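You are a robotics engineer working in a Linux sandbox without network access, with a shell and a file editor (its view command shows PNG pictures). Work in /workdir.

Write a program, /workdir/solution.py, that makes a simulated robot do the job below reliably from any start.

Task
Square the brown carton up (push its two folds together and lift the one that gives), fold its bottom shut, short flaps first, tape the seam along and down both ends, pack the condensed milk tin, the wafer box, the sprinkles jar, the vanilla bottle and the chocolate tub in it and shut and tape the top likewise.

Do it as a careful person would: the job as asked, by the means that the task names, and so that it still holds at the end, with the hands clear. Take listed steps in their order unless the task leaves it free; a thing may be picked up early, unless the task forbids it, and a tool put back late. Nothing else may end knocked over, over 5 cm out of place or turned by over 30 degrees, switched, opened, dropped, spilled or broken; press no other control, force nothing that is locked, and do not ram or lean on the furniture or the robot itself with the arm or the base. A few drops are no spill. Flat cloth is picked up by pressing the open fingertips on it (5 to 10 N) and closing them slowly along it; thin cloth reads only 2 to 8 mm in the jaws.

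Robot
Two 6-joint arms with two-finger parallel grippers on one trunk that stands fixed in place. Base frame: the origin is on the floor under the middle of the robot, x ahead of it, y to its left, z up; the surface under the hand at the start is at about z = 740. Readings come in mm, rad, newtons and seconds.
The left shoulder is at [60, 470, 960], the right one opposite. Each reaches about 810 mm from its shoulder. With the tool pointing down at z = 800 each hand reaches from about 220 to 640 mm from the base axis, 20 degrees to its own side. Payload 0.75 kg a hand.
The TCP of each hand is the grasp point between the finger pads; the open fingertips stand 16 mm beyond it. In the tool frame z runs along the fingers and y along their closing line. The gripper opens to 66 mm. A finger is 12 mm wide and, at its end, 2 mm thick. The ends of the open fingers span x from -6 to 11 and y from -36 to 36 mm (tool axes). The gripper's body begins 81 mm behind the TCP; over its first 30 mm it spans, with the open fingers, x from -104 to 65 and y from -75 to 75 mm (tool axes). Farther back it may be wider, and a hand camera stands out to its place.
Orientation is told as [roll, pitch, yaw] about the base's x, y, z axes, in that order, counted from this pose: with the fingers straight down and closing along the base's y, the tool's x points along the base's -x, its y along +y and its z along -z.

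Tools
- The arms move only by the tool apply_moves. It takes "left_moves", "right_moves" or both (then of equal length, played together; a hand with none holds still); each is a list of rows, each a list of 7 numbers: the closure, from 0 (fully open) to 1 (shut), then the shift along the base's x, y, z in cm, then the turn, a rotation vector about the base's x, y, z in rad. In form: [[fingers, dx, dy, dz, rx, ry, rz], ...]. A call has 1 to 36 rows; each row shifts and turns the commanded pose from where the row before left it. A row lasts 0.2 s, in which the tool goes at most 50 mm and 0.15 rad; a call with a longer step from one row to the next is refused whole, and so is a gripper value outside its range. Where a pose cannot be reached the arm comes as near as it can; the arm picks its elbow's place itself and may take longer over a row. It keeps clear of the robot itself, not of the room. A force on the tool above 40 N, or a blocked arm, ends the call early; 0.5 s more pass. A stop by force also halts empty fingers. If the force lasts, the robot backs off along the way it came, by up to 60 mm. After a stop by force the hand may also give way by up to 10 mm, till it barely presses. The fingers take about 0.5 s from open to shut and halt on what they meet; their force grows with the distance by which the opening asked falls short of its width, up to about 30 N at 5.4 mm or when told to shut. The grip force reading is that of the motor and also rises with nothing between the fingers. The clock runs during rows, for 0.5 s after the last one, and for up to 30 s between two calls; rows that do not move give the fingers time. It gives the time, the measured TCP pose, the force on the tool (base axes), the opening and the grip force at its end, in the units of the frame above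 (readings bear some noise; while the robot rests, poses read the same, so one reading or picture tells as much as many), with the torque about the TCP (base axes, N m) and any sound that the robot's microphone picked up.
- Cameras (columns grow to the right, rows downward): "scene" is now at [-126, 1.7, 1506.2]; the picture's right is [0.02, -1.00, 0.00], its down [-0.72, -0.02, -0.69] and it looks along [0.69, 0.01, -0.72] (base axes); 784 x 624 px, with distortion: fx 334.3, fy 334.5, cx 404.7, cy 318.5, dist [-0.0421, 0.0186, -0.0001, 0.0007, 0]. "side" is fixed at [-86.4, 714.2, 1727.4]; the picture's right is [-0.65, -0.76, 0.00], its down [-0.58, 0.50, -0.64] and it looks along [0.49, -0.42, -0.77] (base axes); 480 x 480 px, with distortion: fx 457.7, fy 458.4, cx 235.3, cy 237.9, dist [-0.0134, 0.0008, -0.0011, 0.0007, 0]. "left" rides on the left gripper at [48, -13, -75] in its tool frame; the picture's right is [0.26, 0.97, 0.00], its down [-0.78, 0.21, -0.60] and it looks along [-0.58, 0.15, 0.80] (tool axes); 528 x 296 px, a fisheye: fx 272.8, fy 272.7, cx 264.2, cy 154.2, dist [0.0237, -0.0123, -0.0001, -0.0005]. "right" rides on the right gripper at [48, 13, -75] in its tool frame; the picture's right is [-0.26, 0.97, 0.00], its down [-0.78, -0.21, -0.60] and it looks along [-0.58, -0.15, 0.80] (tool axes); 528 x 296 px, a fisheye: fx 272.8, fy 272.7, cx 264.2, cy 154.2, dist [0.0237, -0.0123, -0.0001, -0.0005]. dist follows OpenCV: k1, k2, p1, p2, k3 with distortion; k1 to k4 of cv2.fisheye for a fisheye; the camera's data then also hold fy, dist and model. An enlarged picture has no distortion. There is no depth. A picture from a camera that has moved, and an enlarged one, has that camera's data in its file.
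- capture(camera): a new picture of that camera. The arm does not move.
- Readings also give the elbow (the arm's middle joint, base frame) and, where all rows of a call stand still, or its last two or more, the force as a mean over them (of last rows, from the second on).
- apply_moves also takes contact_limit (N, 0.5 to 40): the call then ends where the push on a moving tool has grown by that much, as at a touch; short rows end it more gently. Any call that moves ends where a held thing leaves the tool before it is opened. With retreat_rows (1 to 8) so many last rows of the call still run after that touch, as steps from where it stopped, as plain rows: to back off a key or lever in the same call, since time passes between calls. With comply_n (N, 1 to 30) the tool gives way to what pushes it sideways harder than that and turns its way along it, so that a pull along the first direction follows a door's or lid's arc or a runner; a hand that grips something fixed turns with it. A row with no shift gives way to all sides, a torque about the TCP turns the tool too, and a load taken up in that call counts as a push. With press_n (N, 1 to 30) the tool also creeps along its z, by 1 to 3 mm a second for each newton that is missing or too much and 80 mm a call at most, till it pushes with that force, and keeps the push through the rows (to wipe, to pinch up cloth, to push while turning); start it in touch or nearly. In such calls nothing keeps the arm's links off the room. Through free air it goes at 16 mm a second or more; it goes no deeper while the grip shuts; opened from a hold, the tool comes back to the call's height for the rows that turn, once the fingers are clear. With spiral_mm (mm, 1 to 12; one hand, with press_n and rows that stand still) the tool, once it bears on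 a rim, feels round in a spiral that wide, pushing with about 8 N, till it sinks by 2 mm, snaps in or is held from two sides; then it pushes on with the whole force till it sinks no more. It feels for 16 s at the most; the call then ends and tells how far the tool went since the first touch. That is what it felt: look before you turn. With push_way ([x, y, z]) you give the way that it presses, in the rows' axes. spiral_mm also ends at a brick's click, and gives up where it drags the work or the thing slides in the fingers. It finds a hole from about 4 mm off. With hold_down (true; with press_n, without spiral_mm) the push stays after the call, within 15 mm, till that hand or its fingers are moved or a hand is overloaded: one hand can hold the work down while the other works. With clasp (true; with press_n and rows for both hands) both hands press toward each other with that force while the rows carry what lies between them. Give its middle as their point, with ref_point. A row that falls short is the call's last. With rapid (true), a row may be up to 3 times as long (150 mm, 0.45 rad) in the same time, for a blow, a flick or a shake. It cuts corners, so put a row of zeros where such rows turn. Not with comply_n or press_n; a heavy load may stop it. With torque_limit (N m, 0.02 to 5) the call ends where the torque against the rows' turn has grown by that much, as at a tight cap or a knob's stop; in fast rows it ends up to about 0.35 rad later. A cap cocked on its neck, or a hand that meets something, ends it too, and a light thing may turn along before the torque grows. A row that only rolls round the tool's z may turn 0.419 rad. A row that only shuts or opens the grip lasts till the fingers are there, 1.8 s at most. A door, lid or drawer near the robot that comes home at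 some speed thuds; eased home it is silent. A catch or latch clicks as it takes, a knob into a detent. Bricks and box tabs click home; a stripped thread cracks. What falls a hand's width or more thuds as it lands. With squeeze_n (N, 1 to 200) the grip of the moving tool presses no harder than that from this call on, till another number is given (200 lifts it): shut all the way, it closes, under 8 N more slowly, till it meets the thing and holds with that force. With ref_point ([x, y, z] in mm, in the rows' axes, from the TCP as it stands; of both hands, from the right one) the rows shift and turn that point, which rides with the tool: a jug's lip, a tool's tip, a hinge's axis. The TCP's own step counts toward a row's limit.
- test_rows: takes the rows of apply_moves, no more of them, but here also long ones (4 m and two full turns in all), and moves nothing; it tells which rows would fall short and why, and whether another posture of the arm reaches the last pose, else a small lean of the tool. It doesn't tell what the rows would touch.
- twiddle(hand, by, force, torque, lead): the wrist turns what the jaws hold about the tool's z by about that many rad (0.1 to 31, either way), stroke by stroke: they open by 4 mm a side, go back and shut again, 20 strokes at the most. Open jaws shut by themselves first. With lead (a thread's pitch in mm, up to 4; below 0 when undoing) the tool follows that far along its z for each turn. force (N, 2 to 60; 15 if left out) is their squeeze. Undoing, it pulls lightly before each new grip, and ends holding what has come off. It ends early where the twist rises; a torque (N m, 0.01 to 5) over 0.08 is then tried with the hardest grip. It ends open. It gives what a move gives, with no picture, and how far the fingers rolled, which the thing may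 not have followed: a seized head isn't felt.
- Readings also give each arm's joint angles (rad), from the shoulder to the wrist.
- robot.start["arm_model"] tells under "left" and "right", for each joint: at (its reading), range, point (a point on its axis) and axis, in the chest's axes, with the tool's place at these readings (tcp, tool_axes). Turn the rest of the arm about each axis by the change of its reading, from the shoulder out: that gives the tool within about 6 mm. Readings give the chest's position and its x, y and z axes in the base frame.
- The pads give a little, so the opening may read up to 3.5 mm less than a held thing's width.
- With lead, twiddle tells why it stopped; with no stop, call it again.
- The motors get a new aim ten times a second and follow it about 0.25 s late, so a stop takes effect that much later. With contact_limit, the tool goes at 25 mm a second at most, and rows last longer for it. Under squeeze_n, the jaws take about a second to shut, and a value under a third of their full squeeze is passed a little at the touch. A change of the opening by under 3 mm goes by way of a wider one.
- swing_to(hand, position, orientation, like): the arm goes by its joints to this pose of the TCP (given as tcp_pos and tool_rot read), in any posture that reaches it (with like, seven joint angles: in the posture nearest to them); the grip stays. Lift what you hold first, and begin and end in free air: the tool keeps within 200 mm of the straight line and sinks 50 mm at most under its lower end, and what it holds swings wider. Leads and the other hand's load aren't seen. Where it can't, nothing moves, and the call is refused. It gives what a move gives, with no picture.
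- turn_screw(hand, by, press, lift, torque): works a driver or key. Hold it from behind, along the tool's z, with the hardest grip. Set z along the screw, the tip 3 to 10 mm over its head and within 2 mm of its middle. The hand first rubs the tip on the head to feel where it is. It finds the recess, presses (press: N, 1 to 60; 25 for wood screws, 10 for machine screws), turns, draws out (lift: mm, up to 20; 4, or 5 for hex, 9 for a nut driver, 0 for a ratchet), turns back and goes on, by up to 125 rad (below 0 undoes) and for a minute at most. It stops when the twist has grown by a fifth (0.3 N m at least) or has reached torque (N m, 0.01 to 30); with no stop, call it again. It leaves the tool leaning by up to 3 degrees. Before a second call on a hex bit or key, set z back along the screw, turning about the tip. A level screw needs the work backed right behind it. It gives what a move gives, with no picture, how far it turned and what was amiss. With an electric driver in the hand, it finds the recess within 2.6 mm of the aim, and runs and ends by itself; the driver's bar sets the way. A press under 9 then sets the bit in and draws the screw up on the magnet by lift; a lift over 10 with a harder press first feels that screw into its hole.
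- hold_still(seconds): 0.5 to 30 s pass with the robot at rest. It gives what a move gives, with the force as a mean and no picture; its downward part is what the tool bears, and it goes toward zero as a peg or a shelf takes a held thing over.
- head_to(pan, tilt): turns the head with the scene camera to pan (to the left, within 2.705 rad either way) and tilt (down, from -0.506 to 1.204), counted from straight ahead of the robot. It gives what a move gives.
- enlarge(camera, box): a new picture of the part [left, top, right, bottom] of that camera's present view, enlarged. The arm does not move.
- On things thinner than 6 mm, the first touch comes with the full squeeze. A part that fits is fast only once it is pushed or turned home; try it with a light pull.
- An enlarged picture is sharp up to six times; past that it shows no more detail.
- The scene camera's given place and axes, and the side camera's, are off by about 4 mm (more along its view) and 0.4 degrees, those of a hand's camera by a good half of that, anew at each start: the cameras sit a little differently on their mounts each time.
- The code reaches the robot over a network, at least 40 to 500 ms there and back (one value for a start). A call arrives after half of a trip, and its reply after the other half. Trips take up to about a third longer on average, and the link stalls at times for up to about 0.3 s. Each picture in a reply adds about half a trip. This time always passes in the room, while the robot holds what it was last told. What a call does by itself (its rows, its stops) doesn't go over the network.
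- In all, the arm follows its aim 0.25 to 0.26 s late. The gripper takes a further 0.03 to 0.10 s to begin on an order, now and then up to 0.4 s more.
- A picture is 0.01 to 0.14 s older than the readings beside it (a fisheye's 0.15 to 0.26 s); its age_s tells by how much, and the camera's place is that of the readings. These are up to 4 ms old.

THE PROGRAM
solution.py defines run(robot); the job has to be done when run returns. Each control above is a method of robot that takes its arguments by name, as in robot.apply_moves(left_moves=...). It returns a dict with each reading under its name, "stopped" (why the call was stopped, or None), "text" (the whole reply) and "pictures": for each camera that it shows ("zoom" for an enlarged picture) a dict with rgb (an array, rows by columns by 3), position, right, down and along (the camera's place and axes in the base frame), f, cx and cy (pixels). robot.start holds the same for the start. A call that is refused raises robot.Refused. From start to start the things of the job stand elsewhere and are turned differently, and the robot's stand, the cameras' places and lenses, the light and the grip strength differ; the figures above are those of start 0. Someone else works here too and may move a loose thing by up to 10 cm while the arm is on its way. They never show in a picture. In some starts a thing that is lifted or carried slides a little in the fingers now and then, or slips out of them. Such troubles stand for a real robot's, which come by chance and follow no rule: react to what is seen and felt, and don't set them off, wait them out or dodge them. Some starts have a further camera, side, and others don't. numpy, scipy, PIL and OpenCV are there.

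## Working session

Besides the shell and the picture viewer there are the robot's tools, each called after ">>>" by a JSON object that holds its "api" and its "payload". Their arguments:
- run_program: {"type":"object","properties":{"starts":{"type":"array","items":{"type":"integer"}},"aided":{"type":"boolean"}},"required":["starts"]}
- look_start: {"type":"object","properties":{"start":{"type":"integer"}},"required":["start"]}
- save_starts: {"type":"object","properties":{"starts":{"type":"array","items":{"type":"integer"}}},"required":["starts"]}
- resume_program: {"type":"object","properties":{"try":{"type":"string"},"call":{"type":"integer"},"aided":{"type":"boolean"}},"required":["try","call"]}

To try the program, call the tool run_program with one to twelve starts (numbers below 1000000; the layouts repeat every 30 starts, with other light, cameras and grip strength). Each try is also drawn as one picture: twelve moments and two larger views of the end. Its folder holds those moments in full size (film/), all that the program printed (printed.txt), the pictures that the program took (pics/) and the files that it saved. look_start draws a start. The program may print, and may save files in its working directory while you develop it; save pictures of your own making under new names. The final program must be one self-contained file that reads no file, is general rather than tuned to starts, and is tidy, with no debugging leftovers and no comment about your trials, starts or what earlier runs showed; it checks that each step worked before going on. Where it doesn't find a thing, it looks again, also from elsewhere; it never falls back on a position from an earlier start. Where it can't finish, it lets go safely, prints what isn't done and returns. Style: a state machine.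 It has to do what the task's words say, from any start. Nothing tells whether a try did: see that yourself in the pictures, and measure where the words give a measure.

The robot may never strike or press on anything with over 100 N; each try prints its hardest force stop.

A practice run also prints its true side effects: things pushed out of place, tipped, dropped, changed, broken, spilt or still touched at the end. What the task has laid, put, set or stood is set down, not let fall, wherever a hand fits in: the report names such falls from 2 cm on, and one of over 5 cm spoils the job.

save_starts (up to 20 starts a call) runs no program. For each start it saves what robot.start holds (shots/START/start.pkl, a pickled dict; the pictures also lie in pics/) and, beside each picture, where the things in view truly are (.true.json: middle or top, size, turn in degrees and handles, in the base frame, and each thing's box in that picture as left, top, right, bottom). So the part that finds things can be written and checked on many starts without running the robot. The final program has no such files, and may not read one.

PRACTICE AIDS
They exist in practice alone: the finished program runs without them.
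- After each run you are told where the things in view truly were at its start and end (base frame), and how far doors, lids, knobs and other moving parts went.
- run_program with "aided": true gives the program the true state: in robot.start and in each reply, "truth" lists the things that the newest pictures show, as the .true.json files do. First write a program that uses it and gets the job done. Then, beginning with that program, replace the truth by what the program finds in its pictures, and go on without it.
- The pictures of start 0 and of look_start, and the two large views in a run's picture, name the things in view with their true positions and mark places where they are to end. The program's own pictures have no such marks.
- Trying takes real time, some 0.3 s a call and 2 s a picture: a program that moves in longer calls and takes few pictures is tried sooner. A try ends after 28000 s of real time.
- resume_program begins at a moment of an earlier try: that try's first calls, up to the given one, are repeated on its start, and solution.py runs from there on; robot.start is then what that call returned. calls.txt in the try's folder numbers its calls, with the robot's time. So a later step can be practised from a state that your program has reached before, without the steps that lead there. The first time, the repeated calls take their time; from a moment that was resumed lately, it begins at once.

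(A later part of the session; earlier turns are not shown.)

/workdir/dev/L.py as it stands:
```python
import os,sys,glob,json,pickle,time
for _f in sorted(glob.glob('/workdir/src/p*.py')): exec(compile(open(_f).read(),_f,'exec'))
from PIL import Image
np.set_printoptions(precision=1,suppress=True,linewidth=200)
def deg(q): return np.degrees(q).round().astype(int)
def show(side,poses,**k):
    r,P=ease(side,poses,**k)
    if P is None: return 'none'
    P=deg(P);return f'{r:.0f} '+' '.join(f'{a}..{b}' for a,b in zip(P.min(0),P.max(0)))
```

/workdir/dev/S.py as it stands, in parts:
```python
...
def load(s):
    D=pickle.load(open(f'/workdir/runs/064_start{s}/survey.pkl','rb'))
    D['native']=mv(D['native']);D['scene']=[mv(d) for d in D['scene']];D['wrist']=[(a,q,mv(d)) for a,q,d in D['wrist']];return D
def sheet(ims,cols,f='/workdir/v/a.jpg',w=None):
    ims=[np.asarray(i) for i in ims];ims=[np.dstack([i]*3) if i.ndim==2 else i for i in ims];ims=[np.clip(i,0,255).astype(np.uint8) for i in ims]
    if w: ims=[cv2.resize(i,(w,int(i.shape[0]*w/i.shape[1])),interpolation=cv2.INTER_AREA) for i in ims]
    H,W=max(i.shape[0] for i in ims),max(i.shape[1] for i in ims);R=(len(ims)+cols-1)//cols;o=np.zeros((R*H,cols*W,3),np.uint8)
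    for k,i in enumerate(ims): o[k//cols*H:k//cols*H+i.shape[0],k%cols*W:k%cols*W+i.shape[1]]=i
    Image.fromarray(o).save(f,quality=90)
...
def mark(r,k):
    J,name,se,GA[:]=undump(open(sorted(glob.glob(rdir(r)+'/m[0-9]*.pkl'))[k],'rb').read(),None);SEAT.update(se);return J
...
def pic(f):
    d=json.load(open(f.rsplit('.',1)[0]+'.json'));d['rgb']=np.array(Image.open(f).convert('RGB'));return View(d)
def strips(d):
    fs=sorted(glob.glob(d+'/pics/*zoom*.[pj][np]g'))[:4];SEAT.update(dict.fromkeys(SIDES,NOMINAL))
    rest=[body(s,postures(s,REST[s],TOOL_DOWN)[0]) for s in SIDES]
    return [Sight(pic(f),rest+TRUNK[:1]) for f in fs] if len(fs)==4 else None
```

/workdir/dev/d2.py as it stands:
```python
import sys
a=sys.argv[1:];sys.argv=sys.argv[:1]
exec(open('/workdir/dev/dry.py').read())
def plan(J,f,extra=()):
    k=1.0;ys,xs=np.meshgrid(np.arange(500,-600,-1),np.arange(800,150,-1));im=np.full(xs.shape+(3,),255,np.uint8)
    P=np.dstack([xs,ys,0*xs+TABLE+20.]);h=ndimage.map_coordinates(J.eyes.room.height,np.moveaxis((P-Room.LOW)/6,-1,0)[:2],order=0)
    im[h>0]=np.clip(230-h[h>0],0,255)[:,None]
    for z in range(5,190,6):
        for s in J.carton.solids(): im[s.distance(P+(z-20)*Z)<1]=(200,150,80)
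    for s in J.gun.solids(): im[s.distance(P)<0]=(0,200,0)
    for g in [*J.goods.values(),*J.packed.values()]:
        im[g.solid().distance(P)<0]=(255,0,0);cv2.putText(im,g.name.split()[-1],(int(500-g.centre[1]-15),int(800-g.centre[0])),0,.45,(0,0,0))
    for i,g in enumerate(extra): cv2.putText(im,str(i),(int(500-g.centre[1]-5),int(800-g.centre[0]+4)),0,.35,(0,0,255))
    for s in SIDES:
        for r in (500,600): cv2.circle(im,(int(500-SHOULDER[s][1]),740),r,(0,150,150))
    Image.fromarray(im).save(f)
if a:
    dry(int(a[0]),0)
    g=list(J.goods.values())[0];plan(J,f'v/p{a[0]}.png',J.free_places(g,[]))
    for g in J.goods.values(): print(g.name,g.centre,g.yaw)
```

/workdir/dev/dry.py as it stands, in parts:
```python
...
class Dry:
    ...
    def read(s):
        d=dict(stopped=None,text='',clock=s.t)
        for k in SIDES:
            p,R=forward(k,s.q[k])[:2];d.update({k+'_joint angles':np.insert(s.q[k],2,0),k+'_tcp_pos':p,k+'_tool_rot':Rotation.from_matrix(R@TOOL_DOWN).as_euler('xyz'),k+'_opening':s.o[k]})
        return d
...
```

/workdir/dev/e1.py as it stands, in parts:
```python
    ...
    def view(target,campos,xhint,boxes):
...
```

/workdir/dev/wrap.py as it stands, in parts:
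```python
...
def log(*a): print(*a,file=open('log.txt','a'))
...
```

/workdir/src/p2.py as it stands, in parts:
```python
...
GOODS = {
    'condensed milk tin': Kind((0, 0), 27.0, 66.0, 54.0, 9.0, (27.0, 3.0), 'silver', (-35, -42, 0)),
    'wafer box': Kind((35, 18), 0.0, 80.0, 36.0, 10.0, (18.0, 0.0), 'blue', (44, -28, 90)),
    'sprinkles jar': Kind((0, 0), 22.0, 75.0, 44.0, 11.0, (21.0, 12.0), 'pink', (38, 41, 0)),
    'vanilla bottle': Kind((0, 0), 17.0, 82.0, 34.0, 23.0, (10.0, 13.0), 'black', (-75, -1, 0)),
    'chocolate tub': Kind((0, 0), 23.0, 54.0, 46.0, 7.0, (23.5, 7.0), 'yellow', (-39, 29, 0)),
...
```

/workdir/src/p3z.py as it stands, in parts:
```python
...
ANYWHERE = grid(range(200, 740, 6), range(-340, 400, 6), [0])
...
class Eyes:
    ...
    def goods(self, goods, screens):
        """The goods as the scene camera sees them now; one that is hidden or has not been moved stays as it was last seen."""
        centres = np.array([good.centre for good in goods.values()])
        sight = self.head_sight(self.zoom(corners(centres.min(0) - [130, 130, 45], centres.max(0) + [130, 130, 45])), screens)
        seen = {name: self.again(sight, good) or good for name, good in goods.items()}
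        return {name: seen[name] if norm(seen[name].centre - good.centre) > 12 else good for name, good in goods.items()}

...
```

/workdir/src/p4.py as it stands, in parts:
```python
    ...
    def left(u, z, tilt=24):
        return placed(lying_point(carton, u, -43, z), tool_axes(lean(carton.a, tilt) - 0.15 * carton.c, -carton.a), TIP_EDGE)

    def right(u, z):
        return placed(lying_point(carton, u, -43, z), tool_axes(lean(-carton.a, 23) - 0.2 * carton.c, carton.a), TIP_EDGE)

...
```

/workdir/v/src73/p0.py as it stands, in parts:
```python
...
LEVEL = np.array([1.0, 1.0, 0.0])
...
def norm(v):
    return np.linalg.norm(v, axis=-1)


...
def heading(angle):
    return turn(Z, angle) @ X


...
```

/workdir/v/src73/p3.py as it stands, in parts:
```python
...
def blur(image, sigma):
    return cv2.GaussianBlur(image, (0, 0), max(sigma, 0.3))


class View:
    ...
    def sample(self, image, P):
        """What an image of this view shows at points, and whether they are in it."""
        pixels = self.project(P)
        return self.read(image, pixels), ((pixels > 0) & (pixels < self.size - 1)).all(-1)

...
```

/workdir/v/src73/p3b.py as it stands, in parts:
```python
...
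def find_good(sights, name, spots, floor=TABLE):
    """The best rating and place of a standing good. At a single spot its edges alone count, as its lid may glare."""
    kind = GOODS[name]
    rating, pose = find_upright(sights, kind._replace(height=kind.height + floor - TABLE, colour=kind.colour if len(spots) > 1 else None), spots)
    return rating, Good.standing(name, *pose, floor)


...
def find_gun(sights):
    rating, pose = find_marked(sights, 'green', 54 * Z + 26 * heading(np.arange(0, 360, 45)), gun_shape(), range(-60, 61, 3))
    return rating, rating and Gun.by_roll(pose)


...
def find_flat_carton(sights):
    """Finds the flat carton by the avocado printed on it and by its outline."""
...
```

```bash
cd /workdir && dev/pr 76 '.' 72 | head -28 | cut -c1-170; grep -v again runs/076_start72/log.txt | grep -E 'make_room|square' | tail -32 | head -24| cut -c1-170; cat > /tmp/a.py <<'E'
import sys;sys.argv=sys.argv[:1]
exec(open('/workdir/dev/d2.py').read())
J=mark('76_72',1);plan(J,'v/p.png')
for g in J.goods.values(): print(g.name,g.centre,g.yaw)
fs=sorted(glob.glob('runs/076_start72/pics/*zoom*.[pj][np]g'));f2=sorted(glob.glob('runs/076_start70/pics/*zoom*.[pj][np]g'))
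sheet([Image.open('v/p.png').crop((100,0,900,650)),Image.open(fs[1]).convert('RGB'),Image.open(f2[1]).convert('RGB')],3,w=600)
E
python3 /tmp/a.py
```

```text
== 72
 survey miss [0 0 1 0 0 0]
0 survey t85 C[433 -118 746] y-96 th2 f[0 0 0 0]
 take left condensed milk tin 0 [ 0. -0.3] held 0.22 [4. 0.7]1 make_room t124 
 take left wafer box 40 [0.6 0.7] held 0.21 [-1.8 -3.7]2 make_room t152 box[4 -8 0]t0
 take left vanilla bottle 60 [-1.9 1. ] held 0.22 [ 1.3 -0.3] why the commanded pose is now the measured one
 TROUBLE make_room stopped in row 5 (left hand): the held thing left the tool; the commanded pose is now the measured o box[4 -8 0]t0 bottle@[87 -14 113]t90
3 make_room t175 box[4 -8 0]t0 bottle@[87 -14 113]t90
4 recover t185 C[430 -118 748] y-98 th4 f[0 0 0 0] box[4 -8 0]t0 bottle[42 -37 -24]t90
 anywhere 0.37 [424. 256.3 781. ] 0.34 [638. -74.5 757. ]
5 search t185 C[430 -118 748] y-98 th4 f[0 0 0 0] box[4 -8 0]t0 bottle[213 -331 -24]t90
6 make_room t202 box[4 -8 0]t0 bottle[213 -331 -24]t90
7 slide t219 C[451 -106 746] y-94 th2 f[0 0 0 0] box[4 -8 0]t0 bottle[213 -331 -24]t90
8 slide t219 C[451 -106 746] y-94 th2 f[0 0 0 0] box[4 -8 0]t0 bottle[213 -331 -24]t90
 why ts limit at 47 N (the readings are from after the stop); the commanded pose is now the measured one
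 TROUBLE square stopped in row 9 (left hand): the force on the tool passed its limit at 47 N (the readings are from box[4 -8 0]t0 bottle[213 -331 -24]t90
9 square t228 C[450 -106 746] y-94 th2 f[0 0 0 0] box[4 -8 0]t0 bottle[213 -331 -24]t90
10 recover t242 C[447 -106 746] y-96 th2 f[0 0 0 0] box[4 -8 0]t0 bottle[213 -331 -24]t90
11 make_room t242 box[4 -8 0]t0 bottle[213 -331 -24]t90
12 slide t242 C[447 -106 746] y-96 th2 f[0 0 0 0] box[4 -8 0]t0 bottle[213 -331 -24]t90
 z 4.097996161324886 8.958529322826053
 D 350.6546262395027
 D 334.33994613401535
13 square t277 C[448 -101 787] y-94 th35 f[1 0 0 0] box[4 -8 0]t0 bottle[213 -331 -24]t90
14 stand t296 C[372 -64 871] y-47 th38 f[1 0 2 0] box[4 -8 0]t0 bottle[213 -331 -24]t90
15 fold_first_flap t312 C[400 -134 871] y-44 th84 f[49 0 2 -4] box[4 -8 0]t0 bottle[213 -331 -24]t90
16 fold_second_flap t322 C[404 -138 871] y-47 th87 f[49 78 -1 -1] box[4 -8 0]t0 bottle[213 -331 -24]t90
17 fold_short_flaps t334 C[402 -141 871] y-48 th87 f[102 102 -1 -2] box[4 -8 0]t0 bottle[213 -331 -24]t90
121 make_room l:e[-3 1 -3] o53  tin@[-2 1 -4]t1
123 make_room l:e[-2 0 -4] o66  tin[-131 -36 0]t0
124 make_room l:e[-1 -2 3] o66  tin[-131 -36 0]t0
127 make_room l:e[4 -3 -5] o66 
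134 make_room l:e[0 -2 -2] o66 
138 make_room l:e[2 0 0] o66 
139 make_room l:e[3 -1 2] o36  box[5 -1 1]t3
140 make_room l:e[-1 -1 -2] o36  box@[1 -3 1]t3
143 make_room l:e[-1 0 -2] o36  box@[0 -3 1]t3
147 make_room l:e[0 -1 -3] o36  box@[0 -3 2]t7
148 make_room l:e[0 0 -3] o36  box@[0 -2 2]t7
149 make_room l:e[1 -2 3] o36  box@[0 -2 2]t7
150 make_room l:e[0 -2 0] o66  box[-15 44 0]t0
152 make_room l:e[-1 -1 3] o66  box[-15 44 0]t0
156 make_room l:e[0 -3 -2] o66  box[4 -8 0]t0
166 make_room l:e[-2 0 1] o56  box[4 -8 0]t0
169 make_room l:e[0 -2 -1] o56  box[4 -8 0]t0
170 make_room l:e[1 -1 -1] o33  box[4 -8 0]t0
172 make_room l:e[0 1 -2] o33  box[4 -8 0]t0 bottle@[-1 -1 1]t1
175 make_room l:e[4 1 5] o0  box[4 -8 0]t0 bottle@[87 -14 113]t90
202 make_room l:e[-2 0 -32] o26  box[4 -8 0]t0 bottle[213 -331 -24]t90
223 square r:e[2 0 -2] o0 C[450 -106 746] y-94 th2 f[0 0 0 0] box[4 -8 0]t0 bottle[213 -331 -24]t90
225 square l:e[-4 -1 -30] o0 C[450 -106 746] y-94 th2 f[0 0 0 0] box[4 -8 0]t0 bottle[213 -331 -24]t90
228 square l:e[0 7 2] o0 r:e[-2 -9 9] o0 C[450 -106 746] y-94 th2 f[0 0 0 0] box[4 -8 0]t0 bottle[213 -331 -24]t90
condensed milk tin [406.7 144.7 773. ] 0.0
wafer box [614.3  77.7 780. ] 65.6
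sprinkles jar [672.  183.7 777.5] 0.0
vanilla bottle [595.7 -37.4 781. ] 0.0
chocolate tub [597.  219.6 767. ] 0.0
```

View /workdir/v/a.jpg

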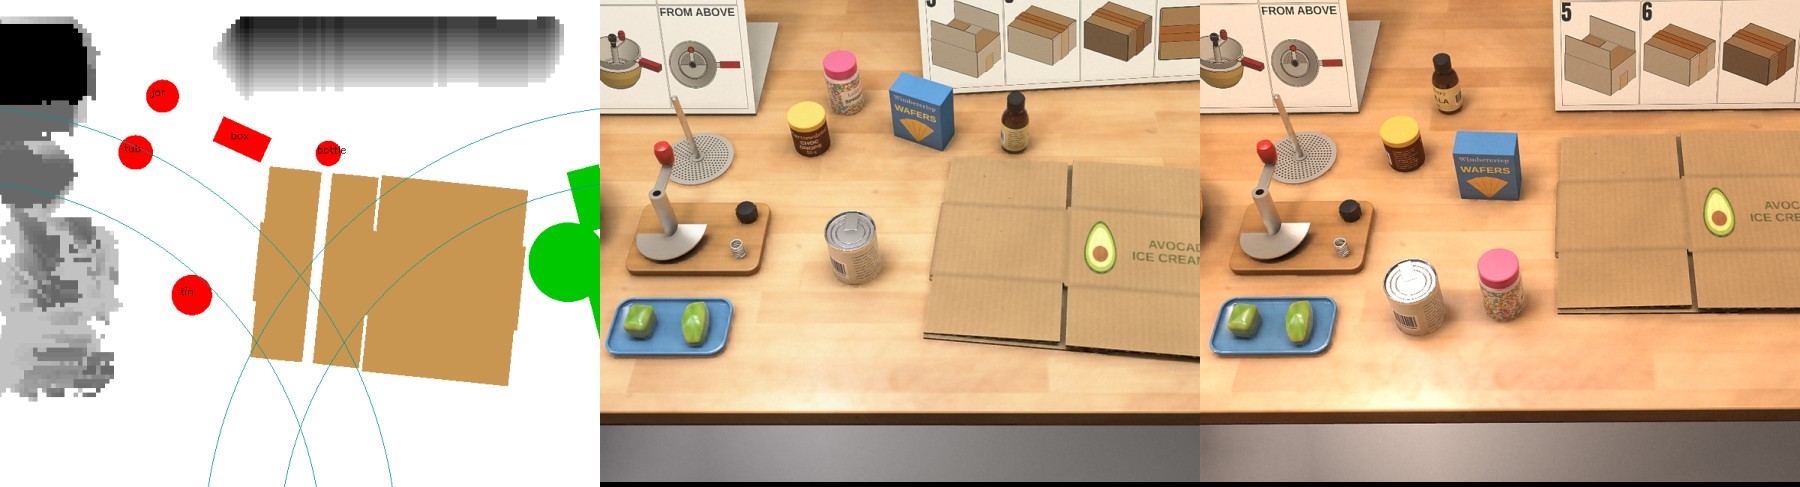

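```bash
cd /workdir && cat src/p3b.py
```

```text
# ---------------------------------------------------------------- finding things

def lines(ends, spacing):
    """Points along straight lines, and their directions."""
    found = []
    for a, b in np.array(ends, float):
        n = max(int(norm(b - a) / spacing), 1)
        found += [(a + (k + 0.5) / n * (b - a), unit(b - a)) for k in range(n)]
    return np.array(found)


def arc(centre, radius, span=180, spacing=7):
    """Points along a level circle, so far to both sides of the x axis, and their directions."""
    n = int(np.radians(2 * span) * radius / spacing)
    angles = (np.arange(n) + 0.5) / n * 2 * span - span
    return np.stack([centre + radius * heading(angles), heading(angles + 90)], 1)


def ring(points):
    return list(zip(points, np.roll(points, 1, 0)))


def drum(centre, radius, half, eye):
    """The edges that an eye sees of a cylinder along the z axis."""
    ray = eye - centre
    span, R = np.degrees(np.arccos(min(radius / norm(ray * LEVEL), 0.9))), turn(Z, bearing(ray))
    rims = [arc(s * half * Z, radius, 180 if s * ray[2] > half else span, 4) for s in (1, -1)]
    sides = lines([(radius * heading(s * span) - half * Z, radius * heading(s * span) + half * Z) for s in (1, -1)], 4)
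    return np.vstack(rims + [sides]) @ R.T + [centre, 0 * Z]


class Sight:
    """A view prepared for finding things: its colours, its edges, and what may stand in the way."""

    def __init__(self, view, screens):
        self.view, self.screens = view, screens
        logs = np.log(blur(view.rgb.astype(np.float32), 1.3 if view.angles is None else 0.8) + 10)
        light, red, yellow = logs.mean(-1), logs[..., 0] - logs[..., 1], logs[..., 1] - logs[..., 2]
        wooden = (red > 0.05) & (red < 0.4) & (yellow > 0.15) & (yellow < 0.55)
        wooden |= not wooden.any()
        self.tones, self.warmth = np.dstack([light - np.median(light[wooden]), red, yellow]), np.percentile((red + yellow)[wooden], 80)
        features = np.dstack([light, 3 * (red - 0.6 * yellow), yellow]) * np.float32(60)
        dx, dy = (cv2.Sobel(features, -1, *order, scale=1 / 8) for order in ((1, 0), (0, 1)))
        xx, yy, xy = (dx * dx).sum(-1), (dy * dy).sum(-1), (dx * dy).sum(-1)
        energy = xx + yy + 1e-6
        crest = (energy / cv2.dilate(energy, np.ones((3, 3), np.uint8))) ** 2
        self.edges = np.dstack([yy - xx, -2 * xy]) * (crest / (energy + 2.5 * np.median(energy) + 0.1))[..., None]
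        self.blurred, self.masks = {}, {}

    def shows(self, P, more=()):
        pixels = self.view.project(P)
        seen = ((pixels > 2) & (pixels < self.view.size - 3)).all(-1)
        for screen in (*more, *self.screens):
            seen[seen] = ~screen.hides(self.view.place, P[seen])
        return seen

    def colour(self, name):
        """Which pixels have a colour; None stands for any."""
        if name not in self.masks:
            self.masks = {name: np.float32(self.colours()[name] if name else np.ones(self.view.size[::-1]))}
        return self.masks[name]

    def colours(self):
        light, red, yellow = np.moveaxis(self.tones, -1, 0)
        glaring = self.view.rgb[..., 0] > 243
        return {'silver': (light > -0.5) & (abs(red - 0.01) < 0.1) & (abs(yellow - 0.05) < 0.15),
                'black': (light < (-0.35 if self.view.angles is None else 0.4)) & (abs(red - 0.02) < 0.13) & (abs(yellow - 0.03) < 0.17),
                'blue': (red < -0.15) & (yellow < -0.08),
                'green': (red < -0.15) & (yellow > 0.1),
                'lime': (light > -0.5) & (red < 0.04) & (yellow > 0.2),
                'wood': (light > -0.8) & (red < 0.45) & (yellow > 0.12) & (yellow < 0.58)
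                & ((red > 0.05 + 0.25 * yellow) & (red + yellow > 0.52 * self.warmth) | glaring),
                'pink': (red > 0.22) & (yellow < 0.03),
                'yellow': (light > -0.35) & (yellow - red > 0.33) & (red > -0.08)}

    def agreement(self, pixels, ways, sigma):
        """How well the picture's edges, blurred over so many pixels, run along given directions at given pixels."""
        level = int(np.clip(np.round(2 * np.log2(sigma)), 0, 7))
        if level not in self.blurred:
            self.blurred[level] = np.int16(blur(self.edges, 2 ** (level / 2)) * np.float32(1000 * np.hypot(1, 2 ** (level / 2))))
        field, (u, v) = self.view.read(self.blurred[level], pixels) / 1000, np.moveaxis(unit(ways + 1e-9), -1, 0)
        return np.clip(field[..., 0] * (u * u - v * v) + field[..., 1] * 2 * u * v, -0.2, 1.1)

    def match(self, shape, poses, reach):
        """How well the edges of a shape, which may be off by a reach, are seen at each of some poses (x, y, yaw) on the table."""
        places = poses * LEVEL + TABLE * Z
        return self.match_in_space(shape, places, turn(Z, poses[:, 2]), reach * self.view.scale(places.mean(0) + shape[:, 0].mean(0)))

    def match_in_space(self, shape, places, axes, sigma):
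        if len(places) > 500:
            return np.concatenate([self.match_in_space(shape, places[k:k + 500], axes[k:k + 500], sigma) for k in range(0, len(places), 500)])
        R = np.swapaxes(axes, 1, 2)
        P = places[:, None] + shape[:, 0] @ R
        pixels = self.view.project(P)
        ways = self.view.project(P + shape[:, 1] @ R) - pixels
        weights = norm(ways) + 1e-6
        return (self.agreement(pixels, ways, sigma) * weights).sum(1) / weights.sum(1)


def grid(*axes):
    return np.stack(np.meshgrid(*axes, indexing='ij'), -1).reshape(-1, len(axes)).astype(float)


def climb(rate, pose, step, twist):
    """The best pose nearby and its rating, sought in ever finer steps; twist is the turn that goes with a shift of 1 mm."""
    steps = grid(range(-2, 3), range(-2, 3), range(-2, 3) if twist else [0]) * [1, 1, twist]
    while True:
        ratings = rate(pose + step * steps, step)
        pose, step = pose + step * steps[ratings.argmax()], step / 2
        if step < 0.3:
            return ratings.max(), pose


def peaks(poses, ratings, number, apart):
    """The best poses that lie apart from each other."""
    found, ratings = [], ratings.copy()
    while len(found) < number and ratings.max() > 0:
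        found.append(poses[ratings.argmax()])
        ratings[norm((poses - found[-1]) * LEVEL) < apart] = 0
    return found


def tinted(sights, colour, points, poses):
    """For poses of a thing: the share of some of its points that are seen in a colour, and how much of them each sight shows."""
    P = (poses * LEVEL + TABLE * Z)[:, None] + points @ np.swapaxes(turn(Z, poses[:, 2]), 1, 2)
    seen = np.array([sight.shows(P[:, 0]) for sight in sights]) * [[1.0 + (sight.view.angles is None)] for sight in sights]
    shares = [sight.view.sample(sight.colour(colour), P)[0].mean(1) for sight in sights]
    return (shares * seen).sum(0) / (seen.sum(0) + 0.3), seen


def good_shape(kind):
    """The edges of a good; a round one faces the camera with its x axis."""
    top, (lid, thick) = kind.height * Z, kind.lid
    if not kind.radius:
        feet = np.array([[1, 1, 0], [1, -1, 0], [-1, -1, 0], [-1, 1, 0]]) * [*kind.half, 0]
        return np.vstack([lines(ring(feet + top), 6), lines(list(zip(feet, feet + top)), 16)])
    shoulder = top - (thick + 2.5 * (kind.radius - lid)) * Z
    sides = [(s * lid * Y + top, s * lid * Y + top - thick * Z) for s in (1, -1)] + [(s * kind.radius * Y, s * kind.radius * Y + shoulder) for s in (1, -1)]
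    return np.vstack([arc(top, lid, spacing=4), arc(top - thick * Z, lid, 70), arc(0 * Z, kind.radius, 60, 12), lines(sides, 10)])


def find_upright(sights, kind, spots):
    """The best rating and pose of a standing thing among some spots of the table."""
    shape, star = good_shape(kind), np.vstack([0 * X, heading(np.arange(0, 360, 60))])
    top, beside = kind.height * Z + 0.7 * kind.lid[0] * star, kind.height * Z + (kind.lid[0] + 16) * star
    best = 0.0, 0 * Z
    for spot in peaks(spots, tinted(sights, kind.colour, top, spots)[0] - 0.8 * tinted(sights, kind.colour, beside, spots)[0] - 0.1, 8, 18):
        seen = tinted(sights, kind.colour, top, spot[None])[1][:, 0]

        def rate(poses, reach):
            total = 0
            for sight, weight in zip(sights, seen):
                if weight:
                    facing = np.column_stack([poses[:, :2], bearing((sight.view.place - poses).T)])
                    total += weight * sight.match(shape, facing if kind.radius else poses, reach)
            return total / seen.sum()

        span = np.arange(-12, 13, 2 if kind.radius else 3)
        poses = spot + grid(span, span, [0] if kind.radius else range(0, 180, 9))
        ratings = rate(poses, 1.3 if kind.radius else 2.5) * tinted(sights, kind.colour, top, poses)[0]
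        for start in peaks(poses, ratings - 0.6 * ratings.max(), 3, 6):
            rating, pose = climb(rate, start, 1.3, 0 if kind.radius else 2)
            rating *= tinted(sights, kind.colour, top, pose[None])[0][0]
            if rating > best[0]:
                best = rating, pose
    return best


def find_good(sights, name, spots, floor=TABLE):
    """The best rating and place of a standing good. At a single spot its edges alone count, as its lid may glare."""
    kind = GOODS[name]
    rating, pose = find_upright(sights, kind._replace(height=kind.height + floor - TABLE, colour=kind.colour if len(spots) > 1 else None), spots)
    return rating, Good.standing(name, *pose, floor)


def find_fallen(sights, name, spots, floor=TABLE):
    """The best rating and place of a good that lies on its side."""
    kind, found = GOODS[name], []
    if not kind.radius:
        for (wide, high), roll in ((kind.half, 90), (kind.half[::-1], 0)):
            rating, pose = find_upright(sights, kind._replace(half=(kind.height / 2, wide), height=2 * high + floor - TABLE, lid=(wide, 0)), spots)
            found.append((rating, Good(name, [*pose[:2], floor + high], turn(Z, pose[2]) @ turn(Y, 90) @ turn(Z, roll))))
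        return max(found, key=lambda choice: choice[0])
    (lid, thick), top, middle = kind.lid, kind.height / 2, (kind.radius + floor - TABLE) * Z
    neck = thick + 2.5 * (kind.radius - lid)
    marks = middle + (top - thick / 2) * X + lid * np.array([lean(Y, 180 + angle) for angle in (-25, 0, 25)])

    def rate(poses, reach):
        share, seen = tinted(sights, kind.colour, marks, poses)
        axes, total = turn(Z, poses[:, 2].mean()) @ turn(Y, 90), 0
        for sight, weight in zip(sights, seen):
            eye = (sight.view.place - poses.mean(0) * LEVEL - TABLE * Z - middle) @ axes
            shape = np.vstack([drum(-neck / 2 * Z, kind.radius, top - neck / 2, eye), drum((top - thick / 2) * Z, lid, thick / 2, eye)])
            if weight.any():
                total = total + weight * sight.match(shape[::2] @ turn(Y, -90) + [middle, 0 * Z], poses, reach)
        return (0.6 + 0.4 * share) * total / (seen.sum(0) + 0.3)

    rounds = [spots + yaw * Z for yaw in range(0, 360, 12)]
    for pose in peaks(np.vstack(rounds), np.concatenate([rate(poses, 3) for poses in rounds]) + 1, 6, 6):
        found += [climb(rate, pose + yaw * Z, 2, 2) for yaw in (0, 180)]
    rating, pose = max(found, key=lambda choice: choice[0])
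    return rating, Good(name, [*pose[:2], floor + kind.radius], turn(Z, pose[2]) @ turn(Y, 90))


def find_marked(sights, colour, marks, shape, yaws):
    """The best rating and pose of a thing whose origin and some more marks show in a colour."""
    spots, best = grid(range(220, 720, 6), range(-700, 200, 6), [0]), (0.0, None)
    for spot in peaks(spots, tinted(sights, colour, marks, spots)[0] - 0.25, 90, 30):
        sight = max(sights, key=lambda sight: sight.shows(spot + TABLE * Z + 150 * heading(np.arange(0, 360, 10))).sum())
        poses = spot + grid(range(-15, 16, 5), range(-15, 16, 5), yaws)
        found = climb(lambda poses, reach: sight.match(shape, poses, reach), poses[sight.match(shape, poses, 4).argmax()], 2.5, 0.4)
        best = max(best, found, key=lambda choice: choice[0])
    return best


def gun_shape():
    """The edges of the lying tape gun, counted from the middle of its roll."""
    hub, tail = 54 * Z, [((-295, 25, z), (-295, 43, z)) for z in (15, 44)]
    handle = np.array([((-288, y, z), (-172, y, z)) for y, z in ((24, 44), (45, 17))] + tail) - Gun.ROLL
    return np.vstack([arc(hub, Gun.ROLL_RADIUS), arc(hub, 38), arc(56 * Z - Gun.ROLL, 12, spacing=4), lines(handle, 7)])


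def find_gun(sights):
    rating, pose = find_marked(sights, 'green', 54 * Z + 26 * heading(np.arange(0, 360, 45)), gun_shape(), range(-60, 61, 3))
    return rating, rating and Gun.by_roll(pose)


def fit_held_gun(sights, p, R):
    """How the gun sits in the hand that stands at a pose: the rating, and the roller's place in tool axes with the angle of the hold."""
    def poses(slips):
        axes = R @ Gun.hold(48).T @ Rotation.from_rotvec(slips[:, 3:] / [70, 190, 190]).as_matrix()
        return p + np.einsum('nij,nj->ni', axes, slips[:, :3] - Gun.HANDLE), axes

    def rate(slips, reach):
        (places, axes), total = poses(slips), 0
        for sight in sights:
            eye = (sight.view.place - places.mean(0)) @ axes.mean(0)
            for shape in (drum(0 * Z, 12.5, 25, eye), drum(Gun.ROLL, Gun.ROLL_RADIUS, 24.5, eye)):
                total += sight.match_in_space(shape, places, axes, reach * sight.view.scale(places.mean(0))) / (2 * len(sights))
        return total

    slips = grid(range(-20, 21, 4), [0], [0], [0], range(-60, 61, 4), range(-28, 29, 4))
    steps = grid(*[(-1, 0, 1)] * 6)
    steps[:, 4:] += steps[:, [2, 1]] * [1, -1]
    for reach in (4, 3, 3, 2, 2, 1, 1, 0.5):
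        ratings = rate(slips, reach)
        best = slips[ratings.argmax()]
        slips = best + 0.7 * reach * steps
    place = poses(best[None])[0]
    return ratings.max(), ((place[0] - p) @ R, 48 + np.degrees(best[4] / 190))


def find_flat_carton(sights):
    """Finds the flat carton by the avocado printed on it and by its outline."""
    logo = 85 * X
    outer = [[-102, -130, 7], [50, -130, 12], [251, -130, 12], [251, 130, 12], [50, 130, 12], [-102, 130, 7]]
    shape = lines(ring(outer - logo) + [([50, 58 * s, 12] - logo, [50, 130 * s, 12] - logo) for s in (1, -1)], 10)
    rating, pose = find_marked(sights, 'lime', 12 * Z + 13 * heading(np.arange(0, 360, 45)), shape, range(-150, -29, 2))
    return rating, rating and Carton.lying(*(pose + turn(Z, pose[2]) @ (SHORT / 2 * X - logo))[:2], pose[2])


def board_edges(carton):
    """Points along the edges of all boards of a carton, their directions, and the number of each one's board."""
    square = np.array([[1, 1, 1], [-1, 1, 1], [-1, -1, 1], [1, -1, 1]]) * [9, 5, 1]
    local = lines(ring(square) + ring(square * [1, 1, -1]), 1) / [[9, 5, 1], [1, 1, 1]]
    boards = carton.solids()
    edges = [np.stack([board.centre + local[:, 0] * board.half @ board.axes.T, local[:, 1] @ board.axes.T], 1) for board in boards]
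    return np.vstack(edges), np.repeat(range(len(boards)), len(local)), boards


def fit_carton(sights, carton, reach, corners, play):
    """The rating and the carton that suits the pictures best: within a reach, with one of some corners, each flap within its play."""
    def shapes(carton, boards):
        edges, numbers, solids = board_edges(carton)
        edges = edges[np.isin(numbers, boards)]
        local = (edges - [carton.centre * LEVEL + TABLE * Z, 0 * Z]) @ turn(Z, carton.yaw)
        return [local[sight.shows(edges[:, 0], solids)] for sight in sights]

    def rate(found, poses, reach):
        return sum((len(shape) * (sight.match(shape, poses, reach) - 0.08) for sight, shape in zip(sights, found) if len(shape)), np.zeros(len(poses)))

    def shifted(carton, boards, reach):
        found, step = shapes(carton, boards), min(reach / 2, 4) if reach < 50 else 6
        span = np.arange(-reach, reach + 1, step)
        poses = carton.pose + grid(span, span, span[abs(span) < 8 * step] / 2)
        rating, pose = climb(lambda poses, reach: rate(found, poses, reach), poses[rate([shape[::3] for shape in found], poses, step).argmax()], step / 2, 0.5)
        return rating, carton.moved(pose)

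    def bent(carton, k, angles, reach):
        choices = [carton.folded({k: angle}) for angle in angles]
        return max(choices, key=lambda one: rate(shapes(one, [4 + k]), one.pose[None], reach)[0] - 0.05 * abs(one.flaps[k] - carton.flaps[k]))

    sure = [k for k in range(12) if not 4 <= k < 8 or play[k - 4] < 12]
    carton = max((shifted(carton.sheared(corner), sure, reach) for corner in corners), key=lambda choice: choice[0])[1]
    for k in np.flatnonzero(play):
        carton = bent(carton, k, carton.flaps[k] + np.arange(-play[k], play[k] + 1, 2.5), 1.5)
    corners = [corner for corner in carton.corner + np.arange(-3, 3.1, 1.5) if min(corners) <= corner <= max(corners)]
    rating, carton = max((shifted(carton.sheared(corner), range(12), 3) for corner in corners), key=lambda choice: choice[0])
    return 0.08 + rating / max(sum(map(len, shapes(carton, range(12)))), 1), carton


def shows_tape(sight, line, across):
    """Tells whether, all along a line, the colour is warmer than that of the bare board to its sides."""
    warmth = {b: sight.view.sample(sight.tones, line + b * across)[0][:, 1:].sum(1) for b in (-45, -8, 8, 45)}
    more = (warmth[-8] + warmth[8] - warmth[-45] - warmth[45]) / 2
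    print('   tape seen', '%.2f' % more.min(), (100 * more[-5:]).astype(int), sight.shows(line).mean().round(2))  #D
    return bool((more > 0.2).all())


def large(mask, area):
    """The parts of a mask that are larger than an area."""
    labels = ndimage.label(mask, np.ones((3, 3)))[0]
    return mask & (np.bincount(labels.ravel()) > area)[labels]


class Room:
    """How high everything else on the table stands. Space is free where a camera sees the bare table through it.

    What stands at the back, where no camera looks from behind, is taken to be tall and to lean back like a leaflet."""

    CELL, LOW = 6.0, np.array([190.0, -720.0, TABLE + 3])

    def __init__(self, sights, flat, known):
        cells = np.moveaxis(np.indices((99, 214, 21)), 0, -1) * self.CELL + self.LOW
        bare, covered = np.zeros((2, *cells.shape[:3]), np.float32)
        for sight in sights:
            sight.blurred.clear()
            votes = self.votes(sight, flat, known)
            votes = np.array([sight.view.sample(votes, row)[0] for row in cells])
            bare += votes[..., 0]
            covered += votes[..., 1]
        vacant = np.min([solid.distance(cells[..., 3, :]) for solid in known], 0) < 8
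        footprint = ndimage.binary_fill_holes(ndimage.binary_closing((covered[..., 1] > 0.5 + 1.5 * bare[..., 1]) & ~vacant, iterations=2))
        footprint = large(ndimage.binary_opening(footprint & ~vacant, iterations=2), 40)
        taken = (bare < 0.5 + 0.1 * covered) & (covered > 0.5)
        standing = np.logical_and.accumulate(taken | (cells[..., 2] < TABLE + 36), -1) & footprint[..., None]
        overhang = taken & (covered > 3.5) & (ndimage.binary_dilation(footprint, iterations=2) & ~vacant)[..., None]
        self.height = self.CELL * ((standing | overhang) * np.arange(1, 22)).max(-1)
        self.height[footprint & np.roll(footprint, 5, 0) & (cells[..., 0, 0] > 660)] = 330
        labels = ndimage.label(footprint)[0]
        behind = footprint & ~np.isin(labels, labels[:55])
        self.height = np.where(ndimage.binary_dilation(behind, iterations=2), np.minimum(2.1 * self.CELL * np.cumsum(behind, 0), 330), self.height)
        edge = np.flatnonzero(np.r_[True, (bare[1:17, :, 0] < 0.5).mean(1) > 0.4])[-1] + 1
        footprint[:edge], self.height[:edge + 3] = True, 0
        self.elbow_room = self.CELL * (ndimage.distance_transform_edt(~footprint) - 0.5)
        self.field = self.CELL * (ndimage.distance_transform_edt(self.CELL * np.arange(70) >= self.height[..., None]).astype(np.float32) - 0.5)

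    @staticmethod
    def votes(sight, flat, known):
        """For each pixel: whether it shows the bare table, and whether it shows something unknown."""
        def full(mask):
            return cv2.resize(mask.astype(np.uint8), light.shape[::-1], interpolation=cv2.INTER_NEAREST) > 0

        view, light = sight.view, np.ascontiguousarray(sight.tones[..., 0])
        ground = view.on_level(2 * np.indices(view.size // 2).T + 0.5, TABLE)
        rough = cv2.morphologyEx(light, cv2.MORPH_GRADIENT, np.ones((5, 5), np.uint8)) > 0.13
        bare = large((sight.colour('wood') > 0) & ~ndimage.binary_dilation(rough, iterations=2), 60) | full(flat.hides(view.place, ground))
        counts = full(sight.shows(ground, known))
        if view.angles is not None:
            counts &= ~ndimage.binary_dilation(light < -1.0, iterations=6)
        return np.dstack([counts & bare, counts & ~bare & full(ground[..., 0] > 225)]).astype(np.float32)

    def distance(self, P):
        return ndimage.map_coordinates(self.field, np.moveaxis((P - self.LOW) / self.CELL, -1, 0), order=1, mode='nearest')

    def bare_around(self, P):
        """How far around some points the table is bare."""
        return ndimage.map_coordinates(self.elbow_room, ((np.atleast_2d(P) - self.LOW) / self.CELL).T[:2], order=1)

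    def solids(self):
        return [self]
```

```bash
cd /workdir && sed -n '/^GOODS/,/^}/p' src/p2.py; grep -E '^(9[0-9]|1[0-2][0-9]) (17|18)[0-9]' runs/076_start72/calls.txt | tr '\n' ';'; ls runs | tail -45 | tr '\n' ' '; cat > /tmp/a.py <<'E'
exec(open('/workdir/dev/S.py').read())
S=strips('runs/076_start70')
for s in S[:2]:
    P=np.array([671,182,822.])+5*np.vstack([0*X,heading(np.arange(0,360,90))])
    print(s.view.sample(s.tones,P)[0].round(2).tolist(),s.view.sample(s.view.rgb.astype(np.float32),P)[0].round().tolist(),s.warmth)
for n in GOODS: r,g=find_good(S,n,ANYWHERE);print(n,round(r,2),g.centre)
E
python3 /tmp/a.py
```

```text
GOODS = {
    'condensed milk tin': Kind((0, 0), 27.0, 66.0, 54.0, 9.0, (27.0, 3.0), 'silver', (-35, -42, 0)),
    'wafer box': Kind((35, 18), 0.0, 80.0, 36.0, 10.0, (18.0, 0.0), 'blue', (44, -28, 90)),
    'sprinkles jar': Kind((0, 0), 22.0, 75.0, 44.0, 11.0, (21.0, 12.0), 'pink', (38, 41, 0)),
    'vanilla bottle': Kind((0, 0), 17.0, 82.0, 34.0, 23.0, (10.0, 13.0), 'black', (-75, -1, 0)),
    'chocolate tub': Kind((0, 0), 23.0, 54.0, 46.0, 7.0, (23.5, 7.0), 'yellow', (-39, 29, 0)),
}
104 170.5 s apply_moves;105 171.6 s apply_moves;106 172.7 s hold_still;107 172.9 s capture;108 175.2 s apply_moves;109 175.4 s enlarge;110 176.3 s swing_to;111 177.1 s swing_to;112 178.8 s apply_moves;113 180.7 s apply_moves;114 185.1 s apply_moves;115 185.3 s enlarge;116 186.1 s enlarge;071_start1 071_start18 071_start21 071_start23 071_start29 071_start4 071_start9 072_start10 072_start11 072_start12 072_start23 072_start3 072_start5 072_start6 072_start7 073_start14 073_start16 073_start17 073_start19 073_start20 073_start22 073_start24 073_start25 074_start30 074_start32 074_start38 074_start43 074_start45 074_start56 074_start57 074_start58 075_start22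 075_start32 075_start4 075_start57 075_start58 075_start6 076_start65 076_start66 076_start70 076_start72 076_start74 076_start76 076_start80 076_start88 [[-0.9900000095367432, 0.15000000596046448, 0.10000000149011612], [-0.949999988079071, 0.12999999523162842, 0.10000000149011612], [-0.17000000178813934, 0.30000001192092896, 0.3400000035762787], [-1.1399999856948853, 0.28999999165534973, 0.23999999463558197], [-0.949999988079071, 0.12999999523162842, 0.09000000357627869]] [[70.0, 60.0, 54.0], [68.0, 58.0, 53.0], [252.0, 192.0, 142.0], [61.0, 43.0, 34.0], [70.0, 61.0, 55.0]] 0.7460133
[[-0.8999999761581421, 0.15000000596046448, 0.10999999940395355], [-0.8600000143051147, 0.14000000059604645, 0.10000000149011612], [-0.09000000357627869, 0.3100000023841858, 0.3499999940395355], [-1.0, 0.28999999165534973, 0.27000001072883606], [-0.8700000047683716, 0.12999999523162842, 0.07999999821186066]] [[66.0, 56.0, 50.0], [68.0, 58.0, 52.0], [244.0, 182.0, 134.0], [63.0, 45.0, 33.0], [67.0, 57.0, 51.0]] 0.7454327
condensed milk tin 0.51 [350.6 175.3 773. ]
wafer box 0.54 [530.6 110.3 780. ]
sprinkles jar 0.52 [364.   86.  777.5]
vanilla bottle 0.28 [675.6 175.7 781. ]
chocolate tub 0.69 [579.4 220.  767. ]
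```

```bash
cd /workdir && cat > /tmp/a.py <<'E'
exec(open('/workdir/dev/S.py').read())
rows=[];seen=set()
for d in sorted(glob.glob('runs/07[1-6]_*')):
    st=int(d.split('start')[-1])
    if st in seen: continue
    S=strips(d)
    if not S: continue
    seen.add(st)
    T={t['name']:t for f in glob.glob(f'shots/{st%30}/pics/*.true.json')+glob.glob(f'shots/{st%30}/*.true.json') for t in json.load(open(f))}
    s=S[1];l,r,y=np.moveaxis(s.tones,-1,0);w=(r>.05)&(r<.4)&(y>.15)&(y<.55)
    row=[st,np.median(r[w]),np.median(y[w]),np.median(s.view.rgb[...,0][w])/100]
    for n,k in GOODS.items():
        rt,g=find_good(S[:3],n,np.array(T[n]['centre'])[None]*LEVEL)
        P=g.centre+k.height/2*Z+.6*k.lid[0]*np.vstack([0*X,heading(np.arange(0,360,60))])
        row+=list(np.median(s.view.sample(s.tones,P)[0],0))
    rows.append(row)
R=np.array(rows);np.save('/tmp/R.npy',R);np.set_printoptions(precision=2)
print(len(R),'wood',R[:,1:4].min(0),R[:,1:4].mean(0),R[:,1:4].max(0))
for i,n in enumerate(GOODS):
    A=R[:,4+3*i:7+3*i];B=A.copy();B[:,1:]-=R[:,1:3]-R[:,1:3].mean(0)
    print(n,A.min(0),A.max(0),A.std(0),'| norm',B.min(0)[1:],B.max(0)[1:],B.std(0)[1:])
E
python3 /tmp/a.py
```

```text
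Traceback (most recent call last):
  File "/tmp/a.py", line 9, in <module>
    T={t['name']:t for f in glob.glob(f'shots/{st%30}/pics/*.true.json')+glob.glob(f'shots/{st%30}/*.true.json') for t in json.load(open(f))}
       ~^^^^^^^^
TypeError: string indices must be integers, not 'str'
```

```bash
cd /workdir && ls shots/3 shots/3/pics; head -c 300 shots/3/pics/*scene.true.json; sed -i "s/for t in json.load(open(f))}/for t in json.load(open(f))['things']}/" /tmp/a.py; python3 /tmp/a.py
```

```text
shots/3:
pics
start.pkl

shots/3/pics:
000_left.json
000_left.png
000_left.true.json
000_right.json
000_right.png
000_right.true.json
000_scene.json
000_scene.png
000_scene.true.json
000_side.json
000_side.png
000_side.true.json
{"time_s": 0.0, "things": [{"name": "condensed milk tin", "centre": [436.0, 93.0, 773.0], "size": [54.0, 54.0, 66.0], "yaw": 4.0, "tilt": 0, "foot_top_z": [740.0, 806.0], "box": [348, 366, 376, 405]}, {"name": "brown carton inside", "top": [364.0, -140.0, 818.0], "size": [188.0, 138.0], "yaw": -90.038 wood [0.17 0.25 1.65] [0.23 0.34 1.94] [0.29 0.41 2.44]
condensed milk tin [-0.12 -0.05 -0.03] [0.6  0.1  0.15] [0.23 0.03 0.04] | norm [-0.05 -0.03] [0.07 0.11] [0.03 0.03]
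wafer box [-0.1  -0.51 -0.35] [ 0.05 -0.29 -0.22] [0.03 0.04 0.03] | norm [-0.48 -0.3 ] [-0.32 -0.23] [0.03 0.02]
sprinkles jar [ 0.04  0.21 -0.34] [ 0.36  0.87 -0.1 ] [0.09 0.15 0.07] | norm [ 0.26 -0.31] [ 0.85 -0.1 ] [0.15 0.06]
vanilla bottle [-0.89 -0.02 -0.03] [0.33 0.13 0.12] [0.24 0.04 0.03] | norm [0.01 0.02] [0.11 0.07] [0.02 0.01]
chocolate tub [ 0.11 -0.    0.45] [0.23 0.28 0.88] [0.02 0.06 0.11] | norm [0.04 0.45] [0.22 0.83] [0.05 0.1 ]
```

```bash
cd /workdir && cat dev/ed.py; cat > dev/c9.py <<'E'
exec(open('/workdir/dev/S.py').read())
rows=[];seen=set();H=[]
for d in sorted(glob.glob('runs/07[1-6]_*')):
    st=int(d.split('start')[-1])
    if st in seen: continue
    S=strips(d)
    if not S: continue
    seen.add(st)
    if st%2!=int(sys.argv[1]): continue
    T={t['name']:t for f in glob.glob(f'shots/{st%30}/pics/*.true.json') for t in json.load(open(f))['things']}
    row=[]
    for n in GOODS:
        r,g=find_good(S,n,ANYWHERE);row+=[r]
        if norm(g.centre-T[n]['centre'])>20 or r<.3: print(st,n,round(r,2),g.centre-T[n]['centre'])
    rows.append(row+[find_gun(S)[0],find_flat_carton(S)[0]])
    for f in sorted(glob.glob(d+'/pics/*left.[pj][np]g'))[1:8:3]+sorted(glob.glob(d+'/pics/*right.[pj][np]g'))[1:8:3]:
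        L=np.log(blur(pic(f).rgb.astype(np.float32),.8)+10);r,y=L[...,0]-L[...,1],L[...,1]-L[...,2];w=(r>.05)&(r<.4)&(y>.15)&(y<.55);H.append([np.median(r[w]),np.median(y[w])])
np.set_printoptions(precision=2);R=np.array(rows);print(R.min(0),R.mean(0),np.percentile(H,[0,5,50,95,100],axis=0).T)
E
python3 dev/c9.py 0 & python3 dev/c9.py 1; wait
```

```text
import glob
def sub(a,b,n=1):
    hit=[f for f in glob.glob('/workdir/src/p*.py') if a in open(f).read()]
    assert len(hit)==1,(hit,a);s=open(hit[0]).read();assert n==0 or s.count(a)==n,(s.count(a),a);open(hit[0],'w').write(s.replace(a,b))
def between(a,b,new):
    hit=[f for f in glob.glob('/workdir/src/p*.py') if a in open(f).read()]
    assert len(hit)==1,(hit,a);s=open(hit[0]).read();assert s.count(a)==1,a;i=s.index(a);j=s.index(b,i+1) if b else len(s);open(hit[0],'w').write(s[:i]+new+s[j:])
21 vanilla bottle 0.4 [154.6  97.3   0. ]
45 vanilla bottle 0.41 [ 50.  102.3   0. ]
[0.36 0.45 0.55 0.4  0.58 0.53 0.35] [0.49 0.53 0.59 0.47 0.67 0.61 0.41] [[0.15 0.16 0.21 0.27 0.28]
 [0.26 0.26 0.31 0.35 0.37]]
20 sprinkles jar 0.23 [ 1.7 -5.3  0.5]
32 chocolate tub 0.61 [21.  -3.9  0. ]
56 vanilla bottle 0.38 [146.  167.7   0. ]
70 vanilla bottle 0.28 [ 4.6 -6.3  0. ]
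[0.4  0.45 0.23 0.28 0.49 0.57 0.34] [0.5  0.57 0.58 0.45 0.65 0.62 0.4 ] [[0.16 0.18 0.22 0.27 0.31]
 [0.26 0.27 0.32 0.37 0.38]]
```

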